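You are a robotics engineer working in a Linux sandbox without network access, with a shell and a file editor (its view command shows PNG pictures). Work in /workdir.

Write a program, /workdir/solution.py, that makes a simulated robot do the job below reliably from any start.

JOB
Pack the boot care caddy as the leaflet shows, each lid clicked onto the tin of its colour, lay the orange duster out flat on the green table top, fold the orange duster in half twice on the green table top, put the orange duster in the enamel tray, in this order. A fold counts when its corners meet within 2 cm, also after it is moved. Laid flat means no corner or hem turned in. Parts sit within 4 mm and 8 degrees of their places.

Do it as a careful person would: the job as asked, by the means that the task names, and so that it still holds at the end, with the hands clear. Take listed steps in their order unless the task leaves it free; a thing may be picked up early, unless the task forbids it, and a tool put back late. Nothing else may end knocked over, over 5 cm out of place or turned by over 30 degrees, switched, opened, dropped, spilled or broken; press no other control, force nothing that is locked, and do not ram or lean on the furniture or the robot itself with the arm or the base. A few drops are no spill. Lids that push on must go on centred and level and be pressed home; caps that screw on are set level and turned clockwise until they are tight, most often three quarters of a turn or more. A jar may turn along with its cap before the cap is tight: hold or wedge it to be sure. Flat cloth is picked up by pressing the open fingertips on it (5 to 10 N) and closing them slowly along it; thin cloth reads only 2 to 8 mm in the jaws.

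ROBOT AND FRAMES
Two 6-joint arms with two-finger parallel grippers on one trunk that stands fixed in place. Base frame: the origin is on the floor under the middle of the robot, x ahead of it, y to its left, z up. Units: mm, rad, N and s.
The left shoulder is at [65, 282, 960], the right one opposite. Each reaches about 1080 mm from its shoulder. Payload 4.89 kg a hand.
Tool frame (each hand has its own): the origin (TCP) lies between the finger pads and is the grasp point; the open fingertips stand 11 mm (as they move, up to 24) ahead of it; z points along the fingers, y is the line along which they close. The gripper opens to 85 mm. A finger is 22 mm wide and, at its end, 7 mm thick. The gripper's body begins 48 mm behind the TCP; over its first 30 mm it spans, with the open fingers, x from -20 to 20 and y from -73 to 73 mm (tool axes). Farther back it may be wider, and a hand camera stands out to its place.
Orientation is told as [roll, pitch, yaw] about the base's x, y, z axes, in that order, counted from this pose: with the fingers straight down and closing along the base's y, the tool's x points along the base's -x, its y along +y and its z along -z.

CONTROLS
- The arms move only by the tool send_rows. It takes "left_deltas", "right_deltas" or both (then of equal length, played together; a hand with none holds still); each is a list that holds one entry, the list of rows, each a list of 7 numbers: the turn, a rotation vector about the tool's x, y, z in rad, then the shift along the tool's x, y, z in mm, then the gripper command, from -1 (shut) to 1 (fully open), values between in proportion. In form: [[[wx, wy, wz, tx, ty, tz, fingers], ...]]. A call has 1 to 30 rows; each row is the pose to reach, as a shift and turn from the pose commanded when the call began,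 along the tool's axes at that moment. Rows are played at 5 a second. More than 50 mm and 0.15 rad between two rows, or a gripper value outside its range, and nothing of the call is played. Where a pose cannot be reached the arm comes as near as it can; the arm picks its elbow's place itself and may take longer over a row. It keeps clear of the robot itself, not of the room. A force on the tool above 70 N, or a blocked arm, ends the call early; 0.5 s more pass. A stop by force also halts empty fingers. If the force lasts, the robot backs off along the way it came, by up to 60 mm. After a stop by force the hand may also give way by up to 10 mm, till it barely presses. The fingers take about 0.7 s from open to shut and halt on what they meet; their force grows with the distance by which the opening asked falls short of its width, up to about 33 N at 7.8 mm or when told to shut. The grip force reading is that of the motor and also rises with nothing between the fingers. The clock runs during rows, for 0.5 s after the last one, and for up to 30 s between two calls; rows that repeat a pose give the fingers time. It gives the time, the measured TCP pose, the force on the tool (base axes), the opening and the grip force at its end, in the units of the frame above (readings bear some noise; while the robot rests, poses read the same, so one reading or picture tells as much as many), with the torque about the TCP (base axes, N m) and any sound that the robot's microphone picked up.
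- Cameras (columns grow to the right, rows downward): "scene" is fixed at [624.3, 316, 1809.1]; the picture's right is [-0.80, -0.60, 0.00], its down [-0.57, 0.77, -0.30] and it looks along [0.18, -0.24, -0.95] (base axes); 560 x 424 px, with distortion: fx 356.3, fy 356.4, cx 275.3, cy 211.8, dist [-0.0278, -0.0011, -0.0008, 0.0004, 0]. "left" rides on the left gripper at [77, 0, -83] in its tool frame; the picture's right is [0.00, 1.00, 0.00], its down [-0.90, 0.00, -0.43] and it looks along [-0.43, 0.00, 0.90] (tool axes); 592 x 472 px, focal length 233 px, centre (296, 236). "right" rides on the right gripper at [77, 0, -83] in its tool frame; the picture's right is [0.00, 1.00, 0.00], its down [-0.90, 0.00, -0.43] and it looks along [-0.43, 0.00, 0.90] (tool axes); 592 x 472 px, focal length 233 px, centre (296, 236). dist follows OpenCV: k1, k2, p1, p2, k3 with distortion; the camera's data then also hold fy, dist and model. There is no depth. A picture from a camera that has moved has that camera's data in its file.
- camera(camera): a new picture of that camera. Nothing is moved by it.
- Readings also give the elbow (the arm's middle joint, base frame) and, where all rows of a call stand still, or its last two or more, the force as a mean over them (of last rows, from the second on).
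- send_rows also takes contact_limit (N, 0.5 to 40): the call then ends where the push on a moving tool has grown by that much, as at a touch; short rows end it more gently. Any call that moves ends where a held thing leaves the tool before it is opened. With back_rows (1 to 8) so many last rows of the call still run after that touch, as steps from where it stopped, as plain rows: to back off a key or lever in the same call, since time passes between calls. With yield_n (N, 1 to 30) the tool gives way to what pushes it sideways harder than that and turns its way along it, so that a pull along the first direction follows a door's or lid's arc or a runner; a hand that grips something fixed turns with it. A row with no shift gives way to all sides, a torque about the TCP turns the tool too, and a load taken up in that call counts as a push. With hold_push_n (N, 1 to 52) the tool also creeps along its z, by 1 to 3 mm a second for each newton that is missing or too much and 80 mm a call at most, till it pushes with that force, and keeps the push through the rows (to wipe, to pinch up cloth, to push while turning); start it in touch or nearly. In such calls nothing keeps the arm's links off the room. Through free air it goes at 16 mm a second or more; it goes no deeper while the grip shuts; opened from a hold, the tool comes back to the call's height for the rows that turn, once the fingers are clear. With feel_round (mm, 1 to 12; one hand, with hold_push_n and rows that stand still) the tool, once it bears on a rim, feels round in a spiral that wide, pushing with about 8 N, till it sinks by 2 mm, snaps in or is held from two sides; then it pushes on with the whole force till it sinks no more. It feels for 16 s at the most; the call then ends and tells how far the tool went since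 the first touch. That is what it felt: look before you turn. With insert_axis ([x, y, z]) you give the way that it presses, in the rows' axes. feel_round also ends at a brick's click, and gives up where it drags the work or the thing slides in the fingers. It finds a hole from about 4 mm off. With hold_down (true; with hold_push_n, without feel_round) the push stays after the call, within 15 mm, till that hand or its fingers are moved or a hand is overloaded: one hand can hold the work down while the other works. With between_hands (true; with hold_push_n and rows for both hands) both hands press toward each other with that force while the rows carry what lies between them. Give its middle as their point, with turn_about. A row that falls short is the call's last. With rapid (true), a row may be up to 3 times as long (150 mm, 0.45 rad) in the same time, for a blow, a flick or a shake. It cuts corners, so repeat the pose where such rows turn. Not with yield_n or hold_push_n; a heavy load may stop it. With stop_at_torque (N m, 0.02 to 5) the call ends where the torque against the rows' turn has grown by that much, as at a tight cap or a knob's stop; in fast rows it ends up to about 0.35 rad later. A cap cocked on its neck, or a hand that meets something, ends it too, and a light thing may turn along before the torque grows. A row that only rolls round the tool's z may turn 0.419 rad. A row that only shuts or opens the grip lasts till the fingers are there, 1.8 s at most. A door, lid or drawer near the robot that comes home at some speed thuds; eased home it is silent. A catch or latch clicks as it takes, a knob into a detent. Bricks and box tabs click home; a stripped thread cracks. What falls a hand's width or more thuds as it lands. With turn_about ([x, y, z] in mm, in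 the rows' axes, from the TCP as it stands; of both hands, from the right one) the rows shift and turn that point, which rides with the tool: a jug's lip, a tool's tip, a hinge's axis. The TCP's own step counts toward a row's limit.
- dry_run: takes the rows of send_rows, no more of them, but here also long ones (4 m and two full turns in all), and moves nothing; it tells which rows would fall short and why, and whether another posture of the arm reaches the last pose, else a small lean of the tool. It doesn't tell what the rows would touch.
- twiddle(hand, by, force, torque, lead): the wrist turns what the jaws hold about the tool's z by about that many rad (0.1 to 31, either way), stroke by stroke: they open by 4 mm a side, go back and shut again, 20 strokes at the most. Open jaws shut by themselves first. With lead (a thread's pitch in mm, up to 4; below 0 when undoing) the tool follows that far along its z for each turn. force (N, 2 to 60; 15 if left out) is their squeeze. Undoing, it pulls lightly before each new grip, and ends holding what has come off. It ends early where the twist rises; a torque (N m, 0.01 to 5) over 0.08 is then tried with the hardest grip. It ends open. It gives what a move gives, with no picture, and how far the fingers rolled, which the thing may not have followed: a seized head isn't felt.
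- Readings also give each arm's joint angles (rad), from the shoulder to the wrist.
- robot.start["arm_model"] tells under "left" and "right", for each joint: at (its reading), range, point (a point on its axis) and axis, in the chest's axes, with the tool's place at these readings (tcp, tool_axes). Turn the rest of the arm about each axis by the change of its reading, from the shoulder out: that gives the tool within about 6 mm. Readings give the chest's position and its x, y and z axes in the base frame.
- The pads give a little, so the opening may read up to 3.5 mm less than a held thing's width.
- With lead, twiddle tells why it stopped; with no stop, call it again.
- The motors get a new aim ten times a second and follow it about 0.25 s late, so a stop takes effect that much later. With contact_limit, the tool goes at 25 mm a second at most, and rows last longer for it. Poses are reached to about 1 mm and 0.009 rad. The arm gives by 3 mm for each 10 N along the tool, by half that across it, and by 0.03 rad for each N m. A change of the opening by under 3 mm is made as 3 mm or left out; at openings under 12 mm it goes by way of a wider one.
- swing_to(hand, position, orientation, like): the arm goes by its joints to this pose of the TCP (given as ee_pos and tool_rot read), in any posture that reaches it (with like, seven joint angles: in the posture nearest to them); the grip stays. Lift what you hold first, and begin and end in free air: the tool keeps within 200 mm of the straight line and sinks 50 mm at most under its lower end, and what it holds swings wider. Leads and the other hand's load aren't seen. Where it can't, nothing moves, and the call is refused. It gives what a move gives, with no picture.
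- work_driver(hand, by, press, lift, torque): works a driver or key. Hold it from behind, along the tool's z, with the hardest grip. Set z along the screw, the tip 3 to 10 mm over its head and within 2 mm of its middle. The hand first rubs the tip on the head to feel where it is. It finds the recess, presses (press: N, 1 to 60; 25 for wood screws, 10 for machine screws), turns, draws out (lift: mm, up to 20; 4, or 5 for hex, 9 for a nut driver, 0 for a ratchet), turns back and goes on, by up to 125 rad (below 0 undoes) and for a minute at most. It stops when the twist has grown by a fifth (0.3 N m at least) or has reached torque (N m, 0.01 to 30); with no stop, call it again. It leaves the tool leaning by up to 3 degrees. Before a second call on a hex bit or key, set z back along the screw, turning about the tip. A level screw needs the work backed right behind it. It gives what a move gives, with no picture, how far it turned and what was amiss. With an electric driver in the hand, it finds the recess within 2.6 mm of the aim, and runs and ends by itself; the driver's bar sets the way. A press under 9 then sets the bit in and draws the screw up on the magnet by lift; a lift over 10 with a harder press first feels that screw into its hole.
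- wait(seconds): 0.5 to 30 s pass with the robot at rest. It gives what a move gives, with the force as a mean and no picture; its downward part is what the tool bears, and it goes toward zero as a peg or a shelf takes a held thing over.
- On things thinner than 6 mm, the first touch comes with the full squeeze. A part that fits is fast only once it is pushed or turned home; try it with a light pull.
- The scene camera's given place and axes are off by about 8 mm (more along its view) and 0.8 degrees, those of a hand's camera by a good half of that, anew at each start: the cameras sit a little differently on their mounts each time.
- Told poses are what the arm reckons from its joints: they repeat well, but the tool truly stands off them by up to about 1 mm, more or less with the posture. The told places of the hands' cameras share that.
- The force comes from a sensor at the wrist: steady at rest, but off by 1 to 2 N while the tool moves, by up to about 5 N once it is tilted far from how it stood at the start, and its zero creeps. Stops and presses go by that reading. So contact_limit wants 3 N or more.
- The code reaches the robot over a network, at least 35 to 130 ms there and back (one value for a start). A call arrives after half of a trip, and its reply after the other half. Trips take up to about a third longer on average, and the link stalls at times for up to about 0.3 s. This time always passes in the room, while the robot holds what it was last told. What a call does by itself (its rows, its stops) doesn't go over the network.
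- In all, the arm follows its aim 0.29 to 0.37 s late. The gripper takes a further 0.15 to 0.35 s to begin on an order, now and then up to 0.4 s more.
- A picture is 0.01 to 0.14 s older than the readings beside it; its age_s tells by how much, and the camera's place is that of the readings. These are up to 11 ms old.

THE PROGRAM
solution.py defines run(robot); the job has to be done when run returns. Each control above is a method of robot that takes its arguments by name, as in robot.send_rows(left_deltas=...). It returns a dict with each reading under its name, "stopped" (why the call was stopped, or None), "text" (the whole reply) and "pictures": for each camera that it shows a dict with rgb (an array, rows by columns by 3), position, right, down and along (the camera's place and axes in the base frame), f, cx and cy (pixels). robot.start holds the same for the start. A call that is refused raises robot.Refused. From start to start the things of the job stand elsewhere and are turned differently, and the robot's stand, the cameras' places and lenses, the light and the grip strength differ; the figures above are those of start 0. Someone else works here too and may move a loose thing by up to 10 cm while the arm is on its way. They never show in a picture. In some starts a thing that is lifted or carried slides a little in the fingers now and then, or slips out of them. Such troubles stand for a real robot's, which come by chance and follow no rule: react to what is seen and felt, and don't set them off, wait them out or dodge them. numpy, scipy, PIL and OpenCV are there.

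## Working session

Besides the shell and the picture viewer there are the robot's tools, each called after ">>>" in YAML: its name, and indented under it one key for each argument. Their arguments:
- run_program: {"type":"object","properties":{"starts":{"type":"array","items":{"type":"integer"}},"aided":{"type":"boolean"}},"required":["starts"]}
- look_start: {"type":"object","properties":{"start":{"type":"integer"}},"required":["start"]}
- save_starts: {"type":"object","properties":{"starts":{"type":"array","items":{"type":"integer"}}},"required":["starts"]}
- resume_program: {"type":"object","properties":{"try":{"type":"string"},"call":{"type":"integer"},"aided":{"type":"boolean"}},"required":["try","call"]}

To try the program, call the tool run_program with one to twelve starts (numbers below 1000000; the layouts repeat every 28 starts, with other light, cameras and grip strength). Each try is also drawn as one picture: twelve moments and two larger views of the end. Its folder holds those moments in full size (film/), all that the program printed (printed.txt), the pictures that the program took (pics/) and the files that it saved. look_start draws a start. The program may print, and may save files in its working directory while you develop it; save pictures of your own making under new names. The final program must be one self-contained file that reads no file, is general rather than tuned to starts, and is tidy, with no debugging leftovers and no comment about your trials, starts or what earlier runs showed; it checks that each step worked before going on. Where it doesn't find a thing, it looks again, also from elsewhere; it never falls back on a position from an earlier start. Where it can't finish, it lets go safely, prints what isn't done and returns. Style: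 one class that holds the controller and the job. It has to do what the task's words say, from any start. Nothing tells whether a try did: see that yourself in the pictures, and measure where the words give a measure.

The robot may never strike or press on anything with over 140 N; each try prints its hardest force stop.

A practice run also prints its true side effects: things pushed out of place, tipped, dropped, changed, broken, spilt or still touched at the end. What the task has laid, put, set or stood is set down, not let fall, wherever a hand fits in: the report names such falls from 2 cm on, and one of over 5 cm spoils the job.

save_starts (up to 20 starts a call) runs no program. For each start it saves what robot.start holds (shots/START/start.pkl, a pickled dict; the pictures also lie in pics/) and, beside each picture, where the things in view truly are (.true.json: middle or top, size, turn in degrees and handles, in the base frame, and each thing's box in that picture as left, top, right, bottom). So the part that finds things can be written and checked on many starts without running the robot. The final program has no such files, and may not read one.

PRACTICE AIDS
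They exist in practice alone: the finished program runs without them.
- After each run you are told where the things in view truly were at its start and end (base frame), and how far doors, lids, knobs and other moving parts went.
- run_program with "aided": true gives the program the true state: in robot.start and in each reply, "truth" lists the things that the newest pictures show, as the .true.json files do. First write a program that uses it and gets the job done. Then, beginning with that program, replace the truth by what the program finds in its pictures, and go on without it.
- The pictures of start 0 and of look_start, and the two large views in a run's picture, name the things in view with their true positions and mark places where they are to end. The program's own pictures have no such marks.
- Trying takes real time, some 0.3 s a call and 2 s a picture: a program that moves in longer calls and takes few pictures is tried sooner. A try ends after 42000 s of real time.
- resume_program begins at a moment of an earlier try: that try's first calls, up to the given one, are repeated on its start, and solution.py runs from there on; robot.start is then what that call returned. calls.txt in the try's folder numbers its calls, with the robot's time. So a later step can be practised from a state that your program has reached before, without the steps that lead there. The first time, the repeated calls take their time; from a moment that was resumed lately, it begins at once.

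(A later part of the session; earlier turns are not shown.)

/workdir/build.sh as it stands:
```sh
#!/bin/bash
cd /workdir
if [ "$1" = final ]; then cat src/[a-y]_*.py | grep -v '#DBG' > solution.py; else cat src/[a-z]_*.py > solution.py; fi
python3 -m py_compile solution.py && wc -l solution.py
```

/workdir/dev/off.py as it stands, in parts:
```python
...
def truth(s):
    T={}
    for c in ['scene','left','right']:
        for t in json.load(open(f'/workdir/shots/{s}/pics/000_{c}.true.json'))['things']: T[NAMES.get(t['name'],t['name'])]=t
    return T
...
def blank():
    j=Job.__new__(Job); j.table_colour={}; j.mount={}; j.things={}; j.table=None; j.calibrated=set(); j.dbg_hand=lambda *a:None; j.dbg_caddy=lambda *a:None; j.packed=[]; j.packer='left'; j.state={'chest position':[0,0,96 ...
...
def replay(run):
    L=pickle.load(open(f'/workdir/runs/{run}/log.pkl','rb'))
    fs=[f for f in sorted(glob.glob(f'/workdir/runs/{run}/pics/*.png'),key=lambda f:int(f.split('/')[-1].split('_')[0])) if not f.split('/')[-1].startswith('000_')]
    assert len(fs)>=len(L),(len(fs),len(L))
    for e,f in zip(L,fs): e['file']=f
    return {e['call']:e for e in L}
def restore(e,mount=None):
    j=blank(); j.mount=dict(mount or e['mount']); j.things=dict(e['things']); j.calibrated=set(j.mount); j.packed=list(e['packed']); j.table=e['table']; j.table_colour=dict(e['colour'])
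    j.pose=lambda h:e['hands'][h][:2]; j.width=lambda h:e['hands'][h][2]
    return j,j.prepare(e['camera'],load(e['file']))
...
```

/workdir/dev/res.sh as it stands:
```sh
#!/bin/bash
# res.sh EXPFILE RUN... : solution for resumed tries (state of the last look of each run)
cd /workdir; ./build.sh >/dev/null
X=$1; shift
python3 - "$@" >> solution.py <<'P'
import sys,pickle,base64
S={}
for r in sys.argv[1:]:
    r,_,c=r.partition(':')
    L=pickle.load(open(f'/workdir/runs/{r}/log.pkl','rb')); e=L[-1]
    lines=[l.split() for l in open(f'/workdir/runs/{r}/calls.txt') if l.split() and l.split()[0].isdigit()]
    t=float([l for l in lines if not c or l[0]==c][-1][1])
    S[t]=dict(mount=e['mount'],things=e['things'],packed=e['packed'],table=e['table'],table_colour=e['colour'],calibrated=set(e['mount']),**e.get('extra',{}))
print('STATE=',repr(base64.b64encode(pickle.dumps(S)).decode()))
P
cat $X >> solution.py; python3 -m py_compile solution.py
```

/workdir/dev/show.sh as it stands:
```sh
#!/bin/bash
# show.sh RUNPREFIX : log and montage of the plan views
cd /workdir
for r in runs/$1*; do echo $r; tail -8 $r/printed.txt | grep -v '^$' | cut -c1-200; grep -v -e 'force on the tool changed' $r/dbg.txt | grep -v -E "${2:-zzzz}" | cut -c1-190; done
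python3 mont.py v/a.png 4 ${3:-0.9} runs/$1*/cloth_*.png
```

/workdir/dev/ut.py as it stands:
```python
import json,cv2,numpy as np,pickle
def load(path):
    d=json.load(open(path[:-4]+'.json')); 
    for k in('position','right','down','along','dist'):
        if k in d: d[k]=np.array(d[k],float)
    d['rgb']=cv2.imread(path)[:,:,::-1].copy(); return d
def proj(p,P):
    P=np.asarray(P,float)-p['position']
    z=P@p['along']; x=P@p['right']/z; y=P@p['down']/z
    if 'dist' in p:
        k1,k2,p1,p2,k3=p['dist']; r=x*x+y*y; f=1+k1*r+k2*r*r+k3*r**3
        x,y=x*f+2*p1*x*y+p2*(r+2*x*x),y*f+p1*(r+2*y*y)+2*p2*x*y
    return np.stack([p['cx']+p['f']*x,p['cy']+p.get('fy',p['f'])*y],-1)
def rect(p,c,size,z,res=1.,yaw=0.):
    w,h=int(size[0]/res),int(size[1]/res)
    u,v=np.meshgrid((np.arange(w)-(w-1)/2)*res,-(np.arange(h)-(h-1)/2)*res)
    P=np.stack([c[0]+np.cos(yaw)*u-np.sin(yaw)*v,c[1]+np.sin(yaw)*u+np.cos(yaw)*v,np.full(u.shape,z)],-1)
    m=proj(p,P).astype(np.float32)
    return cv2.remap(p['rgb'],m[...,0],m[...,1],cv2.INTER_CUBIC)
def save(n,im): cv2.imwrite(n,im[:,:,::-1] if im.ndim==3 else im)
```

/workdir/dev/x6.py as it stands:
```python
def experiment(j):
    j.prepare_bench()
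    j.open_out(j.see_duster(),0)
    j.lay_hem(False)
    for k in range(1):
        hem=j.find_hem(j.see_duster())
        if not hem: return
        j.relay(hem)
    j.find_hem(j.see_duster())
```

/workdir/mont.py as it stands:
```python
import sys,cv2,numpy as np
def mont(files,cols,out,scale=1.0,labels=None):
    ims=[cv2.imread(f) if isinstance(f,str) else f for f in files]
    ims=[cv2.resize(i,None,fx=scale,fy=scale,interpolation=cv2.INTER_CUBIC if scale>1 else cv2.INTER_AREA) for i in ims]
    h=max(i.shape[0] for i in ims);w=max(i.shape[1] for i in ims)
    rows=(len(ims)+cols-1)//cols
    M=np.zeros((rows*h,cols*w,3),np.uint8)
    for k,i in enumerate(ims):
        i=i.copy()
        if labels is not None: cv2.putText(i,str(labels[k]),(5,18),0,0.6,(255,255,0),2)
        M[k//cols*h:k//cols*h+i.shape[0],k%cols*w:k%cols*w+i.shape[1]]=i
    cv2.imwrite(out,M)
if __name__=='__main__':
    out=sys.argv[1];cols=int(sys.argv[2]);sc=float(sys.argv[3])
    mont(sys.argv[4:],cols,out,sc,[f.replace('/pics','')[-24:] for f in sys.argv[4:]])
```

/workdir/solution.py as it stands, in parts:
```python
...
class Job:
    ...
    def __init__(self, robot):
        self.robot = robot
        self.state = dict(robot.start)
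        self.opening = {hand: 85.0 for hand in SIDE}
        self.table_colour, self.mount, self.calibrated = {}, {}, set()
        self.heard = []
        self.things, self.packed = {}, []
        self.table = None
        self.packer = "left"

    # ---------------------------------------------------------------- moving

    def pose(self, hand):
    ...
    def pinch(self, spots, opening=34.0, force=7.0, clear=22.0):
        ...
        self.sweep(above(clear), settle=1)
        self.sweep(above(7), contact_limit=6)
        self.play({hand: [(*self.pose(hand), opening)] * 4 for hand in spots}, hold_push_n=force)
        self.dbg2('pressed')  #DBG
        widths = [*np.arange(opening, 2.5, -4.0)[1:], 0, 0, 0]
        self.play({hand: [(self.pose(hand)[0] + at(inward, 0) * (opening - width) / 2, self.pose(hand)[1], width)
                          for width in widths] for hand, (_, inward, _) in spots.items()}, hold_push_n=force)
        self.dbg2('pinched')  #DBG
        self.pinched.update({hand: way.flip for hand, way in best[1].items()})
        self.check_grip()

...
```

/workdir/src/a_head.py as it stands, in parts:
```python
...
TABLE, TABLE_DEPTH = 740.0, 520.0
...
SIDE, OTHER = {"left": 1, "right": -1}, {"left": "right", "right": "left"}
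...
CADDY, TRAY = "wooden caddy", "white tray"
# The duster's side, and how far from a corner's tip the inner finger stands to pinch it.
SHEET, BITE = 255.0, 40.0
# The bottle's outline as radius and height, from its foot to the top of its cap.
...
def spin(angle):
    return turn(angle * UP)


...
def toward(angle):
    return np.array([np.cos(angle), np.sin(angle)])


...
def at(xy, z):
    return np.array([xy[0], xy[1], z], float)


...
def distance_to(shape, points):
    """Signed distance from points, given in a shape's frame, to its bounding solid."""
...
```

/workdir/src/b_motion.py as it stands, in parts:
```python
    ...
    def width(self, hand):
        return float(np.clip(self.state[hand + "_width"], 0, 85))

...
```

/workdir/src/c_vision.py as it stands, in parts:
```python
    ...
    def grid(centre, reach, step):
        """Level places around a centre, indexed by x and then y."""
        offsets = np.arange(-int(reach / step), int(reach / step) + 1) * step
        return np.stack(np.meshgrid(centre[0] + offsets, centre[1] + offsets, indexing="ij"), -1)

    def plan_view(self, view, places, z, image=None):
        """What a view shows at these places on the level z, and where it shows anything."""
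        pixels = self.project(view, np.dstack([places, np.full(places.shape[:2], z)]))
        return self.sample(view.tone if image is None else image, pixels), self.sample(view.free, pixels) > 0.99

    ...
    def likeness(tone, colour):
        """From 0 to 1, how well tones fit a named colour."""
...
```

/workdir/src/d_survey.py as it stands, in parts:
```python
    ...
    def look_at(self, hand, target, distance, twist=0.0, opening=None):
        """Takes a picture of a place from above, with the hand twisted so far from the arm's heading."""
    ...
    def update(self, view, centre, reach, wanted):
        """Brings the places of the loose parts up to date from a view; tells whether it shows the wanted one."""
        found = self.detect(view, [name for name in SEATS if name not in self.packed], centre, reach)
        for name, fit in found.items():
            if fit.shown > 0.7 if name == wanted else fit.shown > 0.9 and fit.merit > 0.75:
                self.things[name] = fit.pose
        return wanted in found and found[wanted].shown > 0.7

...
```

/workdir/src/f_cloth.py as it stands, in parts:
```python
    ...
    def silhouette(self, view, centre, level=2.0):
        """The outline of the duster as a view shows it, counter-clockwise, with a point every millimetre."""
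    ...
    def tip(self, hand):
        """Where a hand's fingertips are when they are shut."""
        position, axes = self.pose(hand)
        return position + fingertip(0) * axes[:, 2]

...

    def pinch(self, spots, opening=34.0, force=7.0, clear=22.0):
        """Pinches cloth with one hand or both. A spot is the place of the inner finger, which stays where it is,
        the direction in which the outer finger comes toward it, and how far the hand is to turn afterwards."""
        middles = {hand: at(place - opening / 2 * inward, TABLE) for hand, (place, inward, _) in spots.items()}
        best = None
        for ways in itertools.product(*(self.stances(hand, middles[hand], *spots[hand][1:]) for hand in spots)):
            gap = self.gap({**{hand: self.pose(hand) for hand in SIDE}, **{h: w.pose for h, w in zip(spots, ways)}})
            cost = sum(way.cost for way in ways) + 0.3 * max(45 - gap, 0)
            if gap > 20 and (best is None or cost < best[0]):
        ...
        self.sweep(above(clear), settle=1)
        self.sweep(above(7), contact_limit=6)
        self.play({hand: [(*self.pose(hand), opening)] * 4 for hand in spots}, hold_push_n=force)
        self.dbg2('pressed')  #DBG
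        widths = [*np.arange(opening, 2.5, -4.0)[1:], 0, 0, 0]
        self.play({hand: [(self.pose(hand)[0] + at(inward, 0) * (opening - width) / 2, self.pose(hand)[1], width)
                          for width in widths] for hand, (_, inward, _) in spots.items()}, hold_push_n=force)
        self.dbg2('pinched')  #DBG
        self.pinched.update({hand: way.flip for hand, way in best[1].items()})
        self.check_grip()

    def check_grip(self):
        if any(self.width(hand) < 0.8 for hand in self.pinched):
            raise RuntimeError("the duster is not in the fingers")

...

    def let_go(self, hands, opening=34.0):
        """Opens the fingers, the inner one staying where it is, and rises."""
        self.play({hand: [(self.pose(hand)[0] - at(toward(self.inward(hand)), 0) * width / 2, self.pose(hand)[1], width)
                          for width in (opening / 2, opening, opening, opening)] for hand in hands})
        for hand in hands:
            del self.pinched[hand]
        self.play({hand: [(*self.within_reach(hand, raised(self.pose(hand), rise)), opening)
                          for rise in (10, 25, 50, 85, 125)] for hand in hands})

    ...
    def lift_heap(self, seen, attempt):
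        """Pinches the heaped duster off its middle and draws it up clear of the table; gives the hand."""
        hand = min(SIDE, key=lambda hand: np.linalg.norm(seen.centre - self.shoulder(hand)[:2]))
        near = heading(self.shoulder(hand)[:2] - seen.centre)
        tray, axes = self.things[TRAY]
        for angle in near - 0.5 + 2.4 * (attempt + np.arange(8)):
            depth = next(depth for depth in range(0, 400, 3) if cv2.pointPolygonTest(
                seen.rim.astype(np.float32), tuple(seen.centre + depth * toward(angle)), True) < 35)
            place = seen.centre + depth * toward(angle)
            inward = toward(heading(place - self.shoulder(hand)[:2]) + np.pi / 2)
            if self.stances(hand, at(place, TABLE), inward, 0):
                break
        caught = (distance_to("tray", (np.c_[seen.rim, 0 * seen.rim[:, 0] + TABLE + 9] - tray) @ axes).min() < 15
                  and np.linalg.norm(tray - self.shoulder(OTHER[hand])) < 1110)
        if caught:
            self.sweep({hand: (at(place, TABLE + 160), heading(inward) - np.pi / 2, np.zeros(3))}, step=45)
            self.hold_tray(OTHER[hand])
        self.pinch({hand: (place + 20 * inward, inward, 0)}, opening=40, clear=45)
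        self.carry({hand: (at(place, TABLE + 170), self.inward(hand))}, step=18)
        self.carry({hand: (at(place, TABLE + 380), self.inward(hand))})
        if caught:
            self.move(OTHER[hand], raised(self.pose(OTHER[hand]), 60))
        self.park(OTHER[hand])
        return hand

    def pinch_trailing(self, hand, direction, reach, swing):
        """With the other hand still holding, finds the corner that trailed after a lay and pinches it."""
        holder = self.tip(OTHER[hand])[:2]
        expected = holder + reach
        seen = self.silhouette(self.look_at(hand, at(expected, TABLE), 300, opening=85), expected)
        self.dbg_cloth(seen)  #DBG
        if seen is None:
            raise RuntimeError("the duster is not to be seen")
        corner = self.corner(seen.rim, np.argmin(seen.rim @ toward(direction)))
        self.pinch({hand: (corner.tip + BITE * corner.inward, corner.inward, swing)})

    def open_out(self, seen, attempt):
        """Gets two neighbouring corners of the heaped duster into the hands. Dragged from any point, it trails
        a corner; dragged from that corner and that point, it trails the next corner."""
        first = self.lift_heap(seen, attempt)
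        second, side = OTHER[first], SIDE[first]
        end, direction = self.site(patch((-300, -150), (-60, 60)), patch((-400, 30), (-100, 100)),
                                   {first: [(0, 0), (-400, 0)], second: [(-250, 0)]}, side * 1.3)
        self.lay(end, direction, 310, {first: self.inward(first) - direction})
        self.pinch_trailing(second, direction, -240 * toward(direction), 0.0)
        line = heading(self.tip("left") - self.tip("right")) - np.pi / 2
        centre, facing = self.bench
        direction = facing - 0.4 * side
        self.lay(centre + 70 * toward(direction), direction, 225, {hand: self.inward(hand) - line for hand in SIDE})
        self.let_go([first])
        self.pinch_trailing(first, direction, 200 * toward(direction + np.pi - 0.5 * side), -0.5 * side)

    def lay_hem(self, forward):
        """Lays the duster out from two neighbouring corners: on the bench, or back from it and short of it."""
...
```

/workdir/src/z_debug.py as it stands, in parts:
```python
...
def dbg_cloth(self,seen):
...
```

```bash
cd /workdir; dev/show.sh 016
```

```text
runs/016_start126
  File "solution.py", line 1157, in prepare_bench
    views = [self.look("scene")]
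             ~~~~~~~~~^^^^^^^^^
  File "solution.py", line 1475, in look
    LOG.append(dict(call=self.robot.n,camera=c,hands=v.hands,mount=dict(self.mount),things=dict(self.things),packed=list(self.packed),table=self.table,truth={k:x for k,x in TRUTH.items()},colour=dict(
                                                                                                                                                                                                        
AttributeError: 'Job' object has no attribute 'bench'. Did you mean: 'pinch'?grep: runs/016_start126/dbg.txt: No such file or directory
[ WARN:0@0.005] global loadsave.cpp:275 findDecoder imread_('runs/016*/cloth_*.png'): can't open/read file: check file path/integrity
Traceback (most recent call last):
  File "/workdir/mont.py", line 15, in <module>
    mont(sys.argv[4:],cols,out,sc,[f.replace('/pics','')[-24:] for f in sys.argv[4:]])
    ~~~~^^^^^^^^^^^^^^^^^^^^^^^^^^^^^^^^^^^^^^^^^^^^^^^^^^^^^^^^^^^^^^^^^^^^^^^^^^^^^^
  File "/workdir/mont.py", line 4, in mont
    ims=[cv2.resize(i,None,fx=scale,fy=scale,interpolation=cv2.INTER_CUBIC if scale>1 else cv2.INTER_AREA) for i in ims]
         ~~~~~~~~~~^^^^^^^^^^^^^^^^^^^^^^^^^^^^^^^^^^^^^^^^^^^^^^^^^^^^^^^^^^^^^^^^^^^^^^^^^^^^^^^^^^^^^^^
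cv2.error: OpenCV(4.12.0) /io/opencv/modules/imgproc/src/resize.cpp:4208: error: (-215:Assertion failed) !ssize.empty() in function 'resize'
```

```bash
cd /workdir && grep -n 'self.packer = "left"$' src/*.py; python3 - <<'E'
import glob
for f in glob.glob('/workdir/src/[ab]_*.py'):
    s=open(f).read()
    if 'self.packer = "left"\n' in s and 'self.pinched' not in s:
        s=s.replace('''        self.packer = "left"
''','''        self.packer = "left"
        self.pinched = {}
        self.ground = self.bench = self.duster = None
''');open(f,'w').write(s);print(f)
E
dev/res.sh dev/x6.py 008_start115 008_start126 008_start124; python3 -m pyflakes solution.py 2>/dev/null | head; wc -l src/*
```

```text
src/b_motion.py:9:        self.packer = "left"
/workdir/src/b_motion.py
  190 src/a_head.py
  161 src/b_motion.py
  256 src/c_vision.py
  162 src/d_survey.py
  229 src/e_caddy.py
  413 src/f_cloth.py
   16 src/y_run.py
   94 src/z_debug.py
 1521 total
```

>>> resume_program:
  try: "008_start126"
  call: 174
  aided: true

```text
start 126: the program ran to its end; ended at 339 s after 29 calls; force stops 0; side effects: bc cloth is still touched; picture: runs/017_start126/film.png
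truly, at the start (base frame, mm): boot care caddy middle [928.0, 141.0, 753.0], turned 104.0 degrees; black polish tin middle [721.0, 298.0, 757.0], turned 11.0 degrees; red polish tin middle [651.0, 220.0, 757.0], turned -103.0 degrees; green polish tin middle [751.0, 393.0, 757.0], turned -97.0 degrees; black shoe brush middle [749.0, 178.0, 757.0], turned -101.0 degrees; yellow shoe brush middle [862.0, 367.0, 757.0], turned -79.0 degrees; leather oil bottle middle [796.0, 82.0, 777.0], turned 53.0 degrees; black tin lid middle [649.0, 427.0, 746.0], turned -14.0 degrees; red tin lid middle [637.0, 298.0, 746.0], turned -176.0 degrees; green tin lid middle [675.0, 57.0, 746.0], turned -166.0 degrees; orange duster middle [956.0, -359.0, 762.0], its own corners [[1018.0, -285.0, 744.0], [1033.0, -343.0, 749.0], [842.0, -368.0, 741.0], [925.0, -268.0, 747.0]], 26% lying open; green table top top [850.0, -260.0, 740.0], turned -90.0 degrees; tray top [745.0, -221.0, 744.0], turned -105.0 degrees; enamel tray middle [745.0, -221.0, 752.0], turned -105.0 degrees
truly, at the end (base frame, mm): boot care caddy middle [934.0, 139.0, 753.0], turned 105.0 degrees; black polish tin middle [935.0, 45.0, 769.0], turned -5.0 degrees; red polish tin middle [919.0, 109.0, 769.0], turned -117.0 degrees; green polish tin middle [902.0, 176.0, 769.0], turned -114.0 degrees; black shoe brush middle [984.0, 86.0, 769.0], turned 105.0 degrees; yellow shoe brush middle [953.0, 208.0, 769.0], turned -75.0 degrees; leather oil bottle middle [887.0, 233.0, 789.0], turned 13.0 degrees; black tin lid middle [935.0, 45.0, 783.0], turned -41.0 degrees; red tin lid middle [919.0, 109.0, 783.0], turned 157.0 degrees; green tin lid middle [902.0, 176.0, 783.0], turned -164.0 degrees; orange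 duster middle [792.0, 57.0, 749.0], its own corners [[739.0, 181.0, 741.0], [717.0, 147.0, 741.0], [699.0, 8.0, 741.0], [847.0, 88.0, 752.0]], 34% lying open; green table top top [850.0, -260.0, 740.0], turned -90.0 degrees; tray top [745.0, -221.0, 744.0], turned -105.0 degrees; enamel tray middle [745.0, -221.0, 752.0], turned -105.0 degrees; leaflet middle [1164.0, 210.0, 873.0], turned -90.0 degrees
Traceback (most recent call last):
  File "solution.py", line 1518, in run
    experiment(j)
    ~~~~~~~~~~^^^
  File "solution.py", line 1525, in experiment
    j.open_out(j.see_duster(),0)
    ~~~~~~~~~~^^^^^^^^^^^^^^^^^^
  File "solution.py", line 1373, in open_out
    self.pinch_trailing(second, direction, -240 * toward(direction), 0.0)
    ~~~~~~~~~~~~~~~~~~~^^^^^^^^^^^^^^^^^^^^^^^^^^^^^^^^^^^^^^^^^^^^^^^^^^
  File "solution.py", line 1363, in pinch_trailing
    self.pinch({hand: (corner.tip + BITE * corner.inward, corner.inward, swing)})
    ~~~~~~~~~~^^^^^^^^^^^^^^^^^^^^^^^^^^^^^^^^^^^^^^^^^^^^^^^^^^^^^^^^^^^^^^^^^^^
  File "solution.py", line 1255, in pinch
    self.check_grip()
    ~~~~~~~~~~~~~~~^^
  File "solution.py", line 1259, in check_grip
    raise RuntimeError("the duster is not in the fingers")
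RuntimeError: the duster is not in the fingers
```

```bash
cd /workdir; dev/show.sh 017
```

```text
runs/017_start126
    ~~~~~~~~~~^^^^^^^^^^^^^^^^^^^^^^^^^^^^^^^^^^^^^^^^^^^^^^^^^^^^^^^^^^^^^^^^^^^
  File "solution.py", line 1255, in pinch
    self.check_grip()
    ~~~~~~~~~~~~~~~^^
  File "solution.py", line 1259, in check_grip
    raise RuntimeError("the duster is not in the fingers")
RuntimeError: the duster is not in the fingers
  3 t=278 r=11 TRAY 0.85 [ 745. -225.  740.] 74.99999999999999 [745.0, -221.0, 752.0] -105.0
  8 t=288 r=32 site 23.44940229999492 [728  32] -2.5444437451708134e-14
 11 t=296 r=44 CLOTH area 24054 centre [ 938.2 -362. ] cut False open 0.26 top 814.0 [[1018, -285, 744], [1033, -343, 749], [842, -368, 741], [925, -268, 747]] @ 11
 11 t=296 r=44 stance {'right': (5, 0)} 0
 15 t=303 r=65 pressed right tip [ 894.4 -341.8  742.1] F [-2.1  0.   6.9] w 40.5 |
 16 t=306 r=88 pinched right tip [ 893.5 -323.7  744. ] F [ 0.4 -5.1  7. ] w 2.7 |
 18 t=311 r=122 site 26.310467342881168 [812 -32] -65.00000000000003
 21 t=322 r=193 hang right tip [ 642.1  333.5 1088.1] F [-0.6 -0.3 -1.3] w 2.7 |
 21 t=322 r=193 CLOTH None open 0.15 top 1109.0 [[641, 319, 837], [646, 248, 848], [577, 337, 980], [703, 331, 985]] @ 21
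 22 t=327 r=224 laid right tip [812.3 -32.8 754.1] F [0.3 0.4 0.5] w 2.7 |
 24 t=330 r=245 CLOTH area 31822 centre [789.3  73.1] cut True open 0.36 top 783.0 [[722, 193, 741], [716, 146, 741], [699, 9, 741], [848, 87, 753]] @ 24
 24 t=330 r=245 stance {'left': (39, 0)} 1
 28 t=337 r=290 pressed left tip [737.  173.9 739.8] F [-1.  -1.3  9.5] w 34.8 | right tip [812.5 -32.9 754.1] F [-0.7 -0.2 -0.5] w 2.7 |
 29 t=339 r=309 pinched left tip [747.6 161.5 741. ] F [-0.6  1.1  6.1] w 0.0 | right tip [812.5 -32.8 754.1] F [-0.6  0.1 -0.4] w 2.7 |
```

```bash
cd /workdir; python3 mont.py v/a.png 3 1 runs/017_start126/cloth_*.png $(ls runs/017_start126/pics/*_left.png | tail -1)
```

```text
(no output)
```

View /workdir/v/a.png

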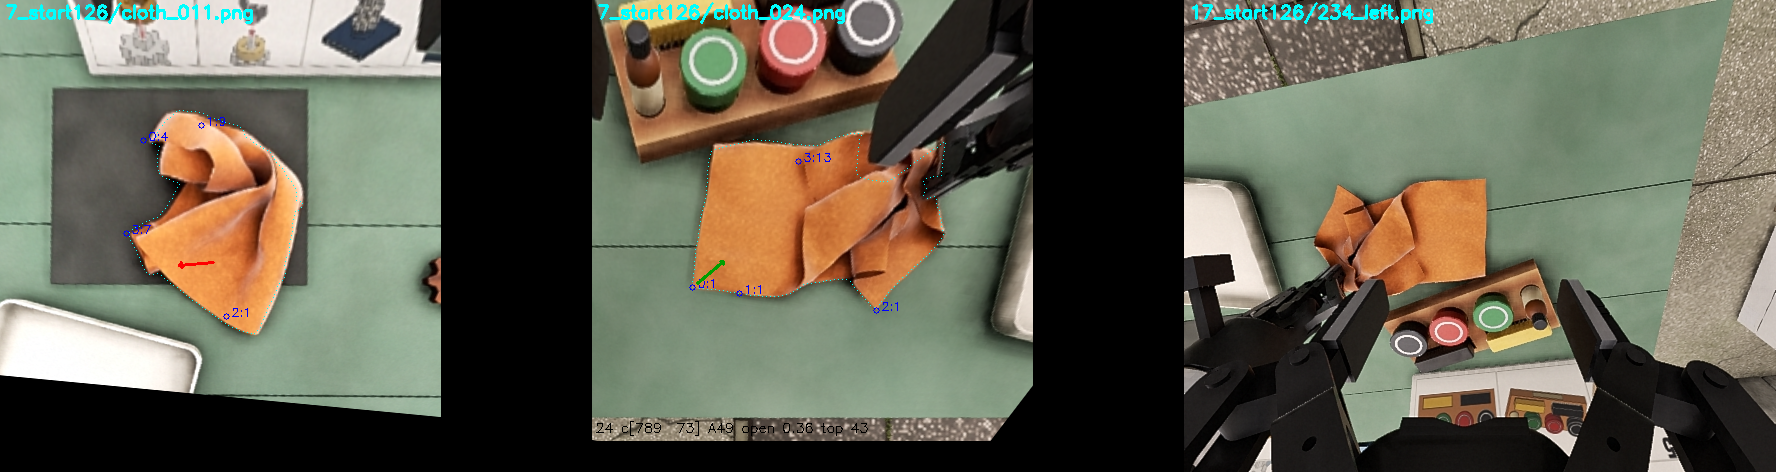

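```bash
cd /workdir && python3 - <<'E'
s=open('src/f_cloth.py').read()
s=s.replace("def pinch(self, spots, opening=34.0, force=7.0, clear=22.0):","def pinch(self, spots, opening=BITE - 12, force=7.0, clear=22.0):")
s=s.replace('''        self.pinched.update({hand: way.flip for hand, way in best[1].items()})
        self.check_grip()
''','''        self.pinched.update({hand: way.flip for hand, way in best[1].items()})
        if all(self.width(hand) > 0.8 for hand in spots):
            return True
        self.let_go(list(spots))
        return False
''')
s=s.replace("def let_go(self, hands, opening=34.0):","def let_go(self, hands, opening=BITE - 12):")
a=s.index("        holder = self.tip(OTHER[hand])[:2]\n"); b=s.index("    def open_out")
s=s[:a]+'''        expected = self.tip(OTHER[hand])[:2] + reach
        for more in (0, 8, 16):
            seen = self.silhouette(self.look_at(hand, at(expected, TABLE), 300, opening=85), expected)
            self.dbg_cloth(seen)  #DBG
            if seen is None:
                break
            corner = self.corner(seen.rim, np.argmin(seen.rim @ toward(direction)))
            if self.pinch({hand: (corner.tip + (BITE + more) * corner.inward, corner.inward, swing)}, BITE - 12 + more / 2):
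                return
        raise RuntimeError("the duster's corner was not caught")

'''+s[b:]
s=s.replace('''        self.pinch({hand: (place + 20 * inward, inward, 0)}, opening=40, clear=45)
''','''        if not self.pinch({hand: (place + 20 * inward, inward, 0)}, clear=45):
            raise RuntimeError("the duster was not caught")
''')
s=s.replace('''        self.pinch({hand: (corner.tip + BITE * corner.inward, corner.inward, swing)
                    for hand, corner in (("left", hem.left), ("right", hem.right))})
        self.lay_hem(hem.forward)''','''        if self.pinch({hand: (corner.tip + BITE * corner.inward, corner.inward, swing)
                       for hand, corner in (("left", hem.left), ("right", hem.right))}):
            self.lay_hem(hem.forward)''')
open('src/f_cloth.py','w').write(s)
s=open('src/a_head.py').read()
s=s.replace("SHEET, BITE = 255.0, 40.0","SHEET, BITE = 255.0, 52.0")
open('src/a_head.py','w').write(s)
E
dev/res.sh dev/x6.py 008_start115 008_start126 008_start124
```

```text
(no output)
```

>>> resume_program:
  try: "008_start126"
  call: 174
  aided: true

```text
start 126: the program ran to its end; ended at 418 s after 68 calls; force stops 0; side effects: none; picture: runs/018_start126/film.png
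truly, at the start (base frame, mm): boot care caddy middle [928.0, 141.0, 753.0], turned 104.0 degrees; black polish tin middle [721.0, 298.0, 757.0], turned 11.0 degrees; red polish tin middle [651.0, 220.0, 757.0], turned -103.0 degrees; green polish tin middle [751.0, 393.0, 757.0], turned -97.0 degrees; black shoe brush middle [749.0, 178.0, 757.0], turned -101.0 degrees; yellow shoe brush middle [862.0, 367.0, 757.0], turned -79.0 degrees; leather oil bottle middle [796.0, 82.0, 777.0], turned 53.0 degrees; black tin lid middle [649.0, 427.0, 746.0], turned -14.0 degrees; red tin lid middle [637.0, 298.0, 746.0], turned -176.0 degrees; green tin lid middle [675.0, 57.0, 746.0], turned -166.0 degrees; orange duster middle [956.0, -359.0, 762.0], its own corners [[1018.0, -285.0, 744.0], [1033.0, -343.0, 749.0], [842.0, -368.0, 741.0], [925.0, -268.0, 747.0]], 26% lying open; green table top top [850.0, -260.0, 740.0], turned -90.0 degrees; tray top [745.0, -221.0, 744.0], turned -105.0 degrees; enamel tray middle [745.0, -221.0, 752.0], turned -105.0 degrees
truly, at the end (base frame, mm): boot care caddy middle [934.0, 139.0, 753.0], turned 105.0 degrees; black polish tin middle [935.0, 45.0, 769.0], turned -5.0 degrees; red polish tin middle [919.0, 109.0, 769.0], turned -117.0 degrees; green polish tin middle [902.0, 176.0, 769.0], turned -114.0 degrees; black shoe brush middle [984.0, 86.0, 769.0], turned 105.0 degrees; yellow shoe brush middle [953.0, 208.0, 769.0], turned -75.0 degrees; leather oil bottle middle [887.0, 233.0, 789.0], turned 13.0 degrees; black tin lid middle [935.0, 45.0, 783.0], turned -41.0 degrees; red tin lid middle [919.0, 109.0, 783.0], turned 157.0 degrees; green tin lid middle [902.0, 176.0, 783.0], turned -164.0 degrees; orange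 duster middle [709.0, 47.0, 740.0], its own corners [[826.0, 140.0, 741.0], [853.0, -82.0, 741.0], [567.0, -102.0, 727.0], [577.0, 188.0, 712.0]], 88% lying open; green table top top [850.0, -260.0, 740.0], turned -90.0 degrees; tray top [745.0, -221.0, 744.0], turned -105.0 degrees; enamel tray middle [745.0, -221.0, 752.0], turned -105.0 degrees
```

```bash
cd /workdir; dev/show.sh 018
```

```text
runs/018_start126
  3 t=278 r=8 TRAY 0.85 [ 745. -225.  740.] 74.99999999999999 [745.0, -221.0, 752.0] -105.0
  8 t=288 r=21 site 23.44940229999492 [728  32] -2.5444437451708134e-14
 11 t=296 r=29 CLOTH area 24276 centre [ 938.6 -362.3] cut False open 0.26 top 814.0 [[1018, -285, 744], [1033, -343, 749], [842, -368, 741], [925, -268, 747]] @ 11
 11 t=296 r=29 stance {'right': (5, 0)} 0
 15 t=303 r=44 pressed right tip [ 895.2 -341.7  742.2] F [-3.2  0.1  7.3] w 40.5 |
 16 t=306 r=60 pinched right tip [ 894.1 -323.6  744.1] F [ 0.7 -3.5  6.4] w 2.4 |
 18 t=310 r=84 site 25.792992435753142 [792 -28] -70.00000000000003
 21 t=321 r=138 hang right tip [ 653.2  349.  1092.3] F [-1.  -0.2 -0.6] w 2.4 |
 21 t=321 r=138 CLOTH None open 0.12 top 1114.0 [[693, 318, 840], [662, 310, 851], [614, 355, 977], [682, 378, 966]] @ 21
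 22 t=327 r=164 laid right tip [792.6 -27.7 751.6] F [ 0.3 -0.2 -0.1] w 2.4 |
 24 t=330 r=179 CLOTH area 31892 centre [784.9  73.9] cut True open 0.34 top 776.0 [[815, 226, 741], [774, 216, 741], [681, 18, 741], [790, 109, 766]] @ 24
 24 t=330 r=179 stance {'left': (41, 0)} 1
 28 t=336 r=217 pressed left tip [783.  173.6 741.6] F [-0.1 -0.2  3.8] w 40.8 | right tip [792.7 -27.9 751.8] F [ 0.1 -0.3 -0.3] w 2.4 |
 29 t=340 r=238 pinched left tip [795.6 158.8 743.5] F [-1.5  1.5  6.6] w 2.7 | right tip [792.6 -28.  751.9] F [ 0.2 -0.2 -0.6] w 2.4 |
 32 t=345 r=273 hang left tip [ 483.3   28.8 1003.7] F [ 0.5 -0.2 -0.2] w 2.7 | right tip [ 555.  -141.8 1003.6] F [ 1.3 -0.6  0.1] w 2.4 |
 32 t=345 r=273 CLOTH None open 0.26 top 1021.0 [[456, 65, 1012], [453, 19, 967], [496, -191, 910], [497, -20, 1001]] @ 32
 33 t=350 r=298 laid left tip [755.8 143.4 751.7] F [ 0.2 -0.7  0.9] w 2.7 | right tip [828.  -27.7 751.8] F [ 0.2 -0.4  0.2] w 2.4 |
 37 t=355 r=329 CLOTH area 30659 centre [773.7  30.6] cut True open 0.37 top 769.0 [[725, 179, 759], [722, 127, 755], [731, -103, 742], [767, 94, 768]] @ 37
 37 t=355 r=329 stance {'right': (-35, 0)} 2
 41 t=362 r=370 pressed left tip [756.8 144.4 751.9] F [0.5 0.  0.7] w 2.7 | right tip [748.5 -81.9 738.7] F [0.2 0.8 6.5] w 40.5 |
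 42 t=365 r=389 pinched left tip [756.8 144.4 751.9] F [-0.2 -0.2  0.4] w 2.7 | right tip [761.4 -66.  740.5] F [-0.1 -1.5  5.6] w 1.9 |
 45 t=371 r=420 taut left tip [854.6 162.2 998. ] F [ 0.7 -0.3 -0.3] w 2.4 | right tip [855.1 -98.  998. ] F [ 0.3 -0.6 -0.4] w 1.6 |
 46 t=371 r=421 hang left tip [854.6 162.2 998. ] F [ 0.7 -0.3 -0.3] w 2.4 | right tip [855.1 -98.  998. ] F [ 0.3 -0.6 -0.4] w 1.6 |
 46 t=371 r=421 CLOTH None open 0.23 top 1013.0 [[833, 178, 983], [906, 42, 783], [858, -112, 987], [908, 111, 841]] @ 46
 47 t=375 r=441 laid left tip [566.7 160.8 753. ] F [ 0.5  0.  -0.2] w 2.4 | right tip [567.5 -98.6 752.9] F [ 0.9 -0.2  0. ] w 1.6 |
 52 t=384 r=458 CLOTH area 37957 centre [648.1  67.6] cut False open 0.47 top 767.0 [[589, 236, 714], [778, 43, 741], [570, -117, 735], [721, 111, 745]] @ 52
 52 t=384 r=458 hem [ 571.4 -110.6] [778.4  42.6] 258 6 25
 52 t=384 r=458 hem [778.4  42.6] [588.7 230.2] 267 22 44
 52 t=384 r=458 hem [588.7 230.2] [ 571.4 -110.6] 341 19 125
 52 t=384 r=458 stance {'left': (21, 0), 'right': (81, 0)} 1
 57 t=394 r=476 pressed left tip [600.1 200.3 739. ] F [-0.9 -1.   3.5] w 40.8 | right tip [747.2  48.1 738.5] F [1.  0.5 7. ] w 40.8 |
 58 t=397 r=497 pinched left tip [607.7 182.2 740.6] F [0.  1.  7.4] w 3.2 | right tip [728.   51.8 740.4] F [ 1.8 -0.5  6.7] w 2.7 |
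 61 t=404 r=543 taut left tip [530.8 131.6 998.5] F [ 0.  -2.  -0.1] w 2.4 | right tip [530.8 -67.7 997.7] F [1.2 2.4 0.3] w 2.7 |
 62 t=404 r=544 hang left tip [530.8 131.6 998.5] F [ 0.  -2.  -0.1] w 2.4 | right tip [530.8 -67.7 997.7] F [1.2 2.4 0.3] w 2.7 |
 62 t=404 r=544 CLOTH None open 0.17 top 1012.0 [[551, 143, 969], [539, -72, 983], [508, -122, 759], [518, 165, 735]] @ 62
 63 t=408 r=567 laid left tip [816.2 132.  750.4] F [-0.1 -2.   1.9] w 2.4 | right tip [818.3 -65.9 751.7] F [ 0.1  1.9 -0.3] w 2.7 |
 68 t=418 r=583 CLOTH area 76068 centre [715.5  41.2] cut False open 0.88 top 760.0 [[826, 140, 741], [853, -82, 741], [567, -102, 727], [577, 188, 712]] @ 68
 68 t=418 r=583 hem [ 573.  -101.7] [843.8 -83.4] 271 19 53
 68 t=418 r=583 hem [ 694.  -110.1] [843.8 -83.4] 152 5 140
 68 t=418 r=583 hem [843.8 -83.4] [854.4 141.7] 225 14 65
 68 t=418 r=583 hem [843.8 -83.4] [798.4 181.5] 269 50 98
 68 t=418 r=583 hem [854.4 141.7] [585.3 189. ] 273 33 63
 68 t=418 r=583 hem [798.4 181.5] [585.3 189. ] 213 9 77
 68 t=418 r=583 hem [585.3 189. ] [ 573.  -101.7] 291 11 55
```

View /workdir/v/a.png

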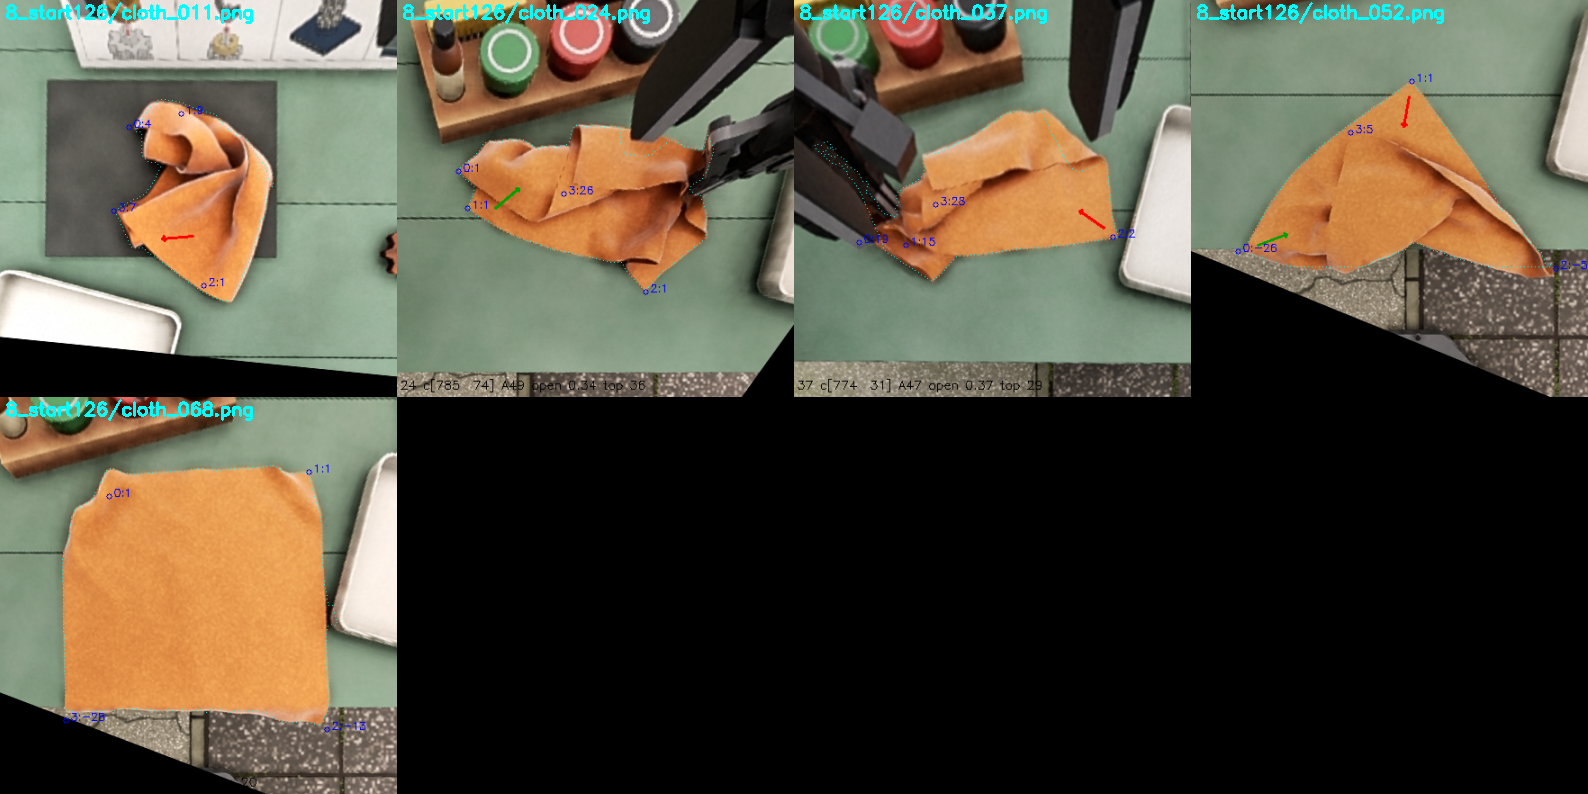

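```bash
cd /workdir/dev && cat > t12.py <<'E'
from off import *
j=blank()
pl=j.grid((800,100),800,2)
for s in range(28):
    T=truth(s); c=T[CADDY]; g=T['green table top']
    t=T.get('enamel tray') or dict(centre=T['tray']['top'],yaw=T['tray']['yaw'])
    P=np.dstack([pl,np.full(pl.shape[:2],750.)])
    ax=spin(np.radians(g['yaw'])); l=(P-g['top'])@ax
    free=(abs(l[...,0])<710)&(l[...,1]>-260)&(l[...,1]<225)&(np.linalg.norm(pl,axis=-1)<1100)&(pl[...,1]>-520)
    mat=(abs(l[...,0]-72)<130)&(l[...,1]>38)
    cad=distance_to('caddy',(P-at(c['centre'],740))@spin(np.radians(c['yaw'])))<0
    tr=distance_to('tray',(P-at(t['centre'],740))@spin(np.radians(t['yaw'])))<0
    out=[]
    for m in (free&~cad&~tr&~mat,free&~cad&~tr,free&~cad&~mat):
        best=(0,)
        for a in range(-45,45,3):
            M=cv2.getRotationMatrix2D((400,400),a,1); r=cv2.warpAffine(m.astype(np.uint8),M,(801,801),flags=cv2.INTER_NEAREST)
            d=cv2.distanceTransform(r,cv2.DIST_C,3); k=np.unravel_index(d.argmax(),d.shape)
            q=cv2.invertAffineTransform(M)@(k[1],k[0],1)
            best=max(best,(int(d.max()*4-2),a,*pl[int(q[1]),int(q[0])].astype(int).tolist()))
        out.append(best)
    print(s,g['top'][:2],'| all',out[0],'| on mat ok',out[1],'| no tray',out[2])
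E
python3 t12.py
```

```text
0 [850.0, -210.0] | all (370, 6, 794, 52) | on mat ok (370, 15, 814, 58) | no tray (374, 3, 786, 44)
1 [850.0, -260.0] | all (358, 3, 780, -14) | on mat ok (418, 9, 830, -40) | no tray (358, 3, 780, -14)
2 [850.0, -260.0] | all (342, 12, 792, -2) | on mat ok (354, 21, 816, -2) | no tray (350, -24, 818, -44)
3 [850.0, -260.0] | all (282, 0, 730, 306) | on mat ok (282, 0, 730, 306) | no tray (302, 39, 800, -72)
4 [850.0, -260.0] | all (278, 15, 760, -110) | on mat ok (278, 15, 760, -110) | no tray (294, 0, 738, -372)
5 [850.0, -260.0] | all (282, 18, 766, -12) | on mat ok (282, 18, 766, -12) | no tray (310, 42, 806, -60)
6 [850.0, -260.0] | all (302, 0, 740, 298) | on mat ok (322, 15, 786, -94) | no tray (302, 0, 740, 298)
7 [850.0, -260.0] | all (302, 33, 796, -64) | on mat ok (334, 15, 794, -84) | no tray (302, 42, 802, -76)
8 [850.0, -210.0] | all (346, 3, 772, 30) | on mat ok (406, 12, 830, 2) | no tray (346, 3, 772, 30)
9 [850.0, -260.0] | all (358, 6, 786, -6) | on mat ok (382, 18, 828, -4) | no tray (370, -24, 830, -26)
10 [850.0, -260.0] | all (346, -24, 816, -46) | on mat ok (442, 3, 822, -78) | no tray (346, -24, 816, -46)
11 [850.0, -260.0] | all (282, 9, 750, -66) | on mat ok (282, 9, 750, -66) | no tray (298, 33, 792, -76)
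12 [850.0, -260.0] | all (286, 0, 732, 300) | on mat ok (286, 0, 732, 300) | no tray (314, 42, 808, -58)
13 [850.0, -210.0] | all (334, 6, 774, 30) | on mat ok (342, 15, 798, 40) | no tray (338, 0, 760, 16)
14 [850.0, -260.0] | all (270, 0, 724, 34) | on mat ok (270, 0, 724, 34) | no tray (294, 3, 744, -120)
15 [850.0, -260.0] | all (362, 3, 782, -12) | on mat ok (374, 12, 812, -14) | no tray (362, 3, 782, -12)
16 [960.0, 350.0] | all (338, 0, 420, 260) | on mat ok (338, 0, 420, 260) | no tray (390, 0, 708, 286)
17 [850.0, -360.0] | all (294, 9, 756, -54) | on mat ok (294, 9, 756, -54) | no tray (374, 0, 778, -114)
18 [850.0, -260.0] | all (362, 9, 796, 4) | on mat ok (386, 18, 830, -4) | no tray (362, 9, 796, 4)
19 [850.0, -210.0] | all (342, 27, 818, 96) | on mat ok (342, 27, 818, 96) | no tray (378, 3, 788, 48)
20 [850.0, -260.0] | all (362, 0, 772, -20) | on mat ok (390, 15, 828, -16) | no tray (362, 0, 772, -20)
21 [850.0, -260.0] | all (366, 0, 774, -18) | on mat ok (422, 9, 830, -36) | no tray (366, 0, 774, -18)
22 [850.0, -260.0] | all (282, 21, 770, 28) | on mat ok (282, 21, 770, 28) | no tray (326, 42, 818, -38)
23 [850.0, -260.0] | all (286, 0, 732, 12) | on mat ok (286, 0, 732, 12) | no tray (298, 42, 798, -72)
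24 [850.0, -260.0] | all (366, 0, 774, -18) | on mat ok (418, 9, 828, -34) | no tray (370, -12, 806, -32)
25 [850.0, -260.0] | all (306, 33, 800, -58) | on mat ok (362, 15, 812, -84) | no tray (306, 33, 800, -58)
26 [910.0, 400.0] | all (338, 0, 676, 310) | on mat ok (342, 0, 684, 312) | no tray (346, -27, 688, 372)
27 [850.0, -310.0] | all (358, 0, 770, -72) | on mat ok (398, 12, 826, -90) | no tray (358, 0, 770, -72)
```

```bash
cd /workdir/dev && python3 - <<'E'
from off import *
# where is the mat, relative to the table?
for r in (113,114,115,116,119,122,124,126):
    L=list(replay(f'008_start{r}').values()); j,v=restore(L[-1]); pl=j.grid((980,-330),260,2)
    tone,sh=j.plan_view(v,pl,743); m=ndimage.binary_opening((j.likeness(tone,'black')>.5)&sh&(pl[...,0]<1075),iterations=3)
    lab,n=ndimage.label(m); k=1+np.argmax(np.bincount(lab.ravel())[1:]); p=pl[lab==k]
    print(r%28,p.min(0),p.max(0),truth(r%28)['green table top']['top'])
E
cat > t13.py <<'E'
from off import *
j=blank()
pl=j.grid((800,100),800,2)
for s in (3,4,5,6,7,11,12,14,17,22,23,25):
    T=truth(s); c=T[CADDY]; g=T['green table top']
    t=T.get('enamel tray') or dict(centre=T['tray']['top'],yaw=T['tray']['yaw'])
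    P=np.dstack([pl,np.full(pl.shape[:2],750.)])
    ax=spin(np.radians(g['yaw'])); l=(P-g['top'])@ax
    free=(abs(l[...,0])<710)&(l[...,1]>-260)&(l[...,1]<225)&(np.linalg.norm(pl,axis=-1)<1100)&(pl[...,1]>-520)&(pl[...,1]<330)
    mat=(abs(l[...,0]-72)<130)&(l[...,1]>38)
    out=[]
    u=toward(np.radians(c['yaw'])); u*=np.sign(u[1])
    for dc,yaw,dt in (((46,0),90,0),((46,0),c['yaw'],0),(46*u,c['yaw'],0),((32,32),90,0),((46,0),90,-46),(46*u,c['yaw'],-46)):
        cad=distance_to('caddy',(P-at(c['centre'],740)-at(dc,0))@spin(np.radians(yaw)))<0
        tr=distance_to('tray',(P-at(t['centre'],740)-(0,dt,0))@spin(np.radians(t['yaw'])))<0
        m=free&~cad&~tr&~mat
        best=(0,)
        for a in range(-45,45,3):
            M=cv2.getRotationMatrix2D((400,400),a,1); r=cv2.warpAffine(m.astype(np.uint8),M,(801,801),flags=cv2.INTER_NEAREST)
            d=cv2.distanceTransform(r,cv2.DIST_C,3); k=np.unravel_index(d.argmax(),d.shape)
            best=max(best,(int(d.max()*4-2),-abs(a)))
        out.append(best)
    print(s,c['centre'][:2],c['yaw'],*out)
E
python3 t13.py
```

```text
1 [ 874 -342] [1068 -184] [850.0, -260.0, 740.0]
2 [ 928 -230] [ 970 -202] [850.0, -260.0, 740.0]
3 [ 878 -308] [1074 -190] [850.0, -260.0, 740.0]
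4 [ 878 -408] [1074 -188] [850.0, -260.0, 740.0]
7 [ 876 -440] [1064 -194] [850.0, -260.0, 740.0]
10 [ 870 -238] [1002 -192] [850.0, -260.0, 740.0]
12 [ 876 -446] [1074 -184] [850.0, -260.0, 740.0]
14 [ 876 -302] [1052 -196] [850.0, -260.0, 740.0]
3 [936.0, 190.0] 76.0 (334, 0) (306, 0) (274, -6) (318, 0) (334, 0) (314, -6)
4 [916.0, 132.0] 87.0 (314, 0) (310, 0) (294, 0) (298, 0) (314, 0) (294, 0)
5 [938.0, 215.0] 73.0 (334, 0) (302, 0) (326, -15) (322, 0) (334, 0) (330, -6)
6 [951.0, 167.0] 83.0 (350, 0) (334, 0) (314, -33) (334, 0) (350, 0) (314, -33)
7 [920.0, 197.0] -87.0 (318, 0) (322, 0) (318, 0) (322, -39) (318, 0) (318, 0)
11 [917.0, 186.0] -92.0 (314, 0) (310, 0) (306, 0) (306, -18) (314, 0) (310, 0)
12 [952.0, 210.0] 72.0 (350, 0) (314, 0) (326, -18) (334, 0) (350, 0) (338, 0)
14 [928.0, 141.0] 104.0 (326, 0) (306, 0) (270, 0) (310, 0) (326, 0) (278, 0)
17 [926.0, 202.0] -94.0 (322, 0) (314, 0) (342, -3) (330, -9) (346, -9) (386, -3)
22 [951.0, 247.0] 68.0 (350, 0) (306, 0) (326, -21) (334, 0) (350, 0) (354, -12)
23 [935.0, 182.0] -89.0 (334, 0) (334, 0) (310, -24) (318, 0) (334, 0) (314, -30)
25 [924.0, 208.0] 80.0 (322, 0) (318, -42) (330, 0) (326, -39) (322, 0) (330, 0)
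```

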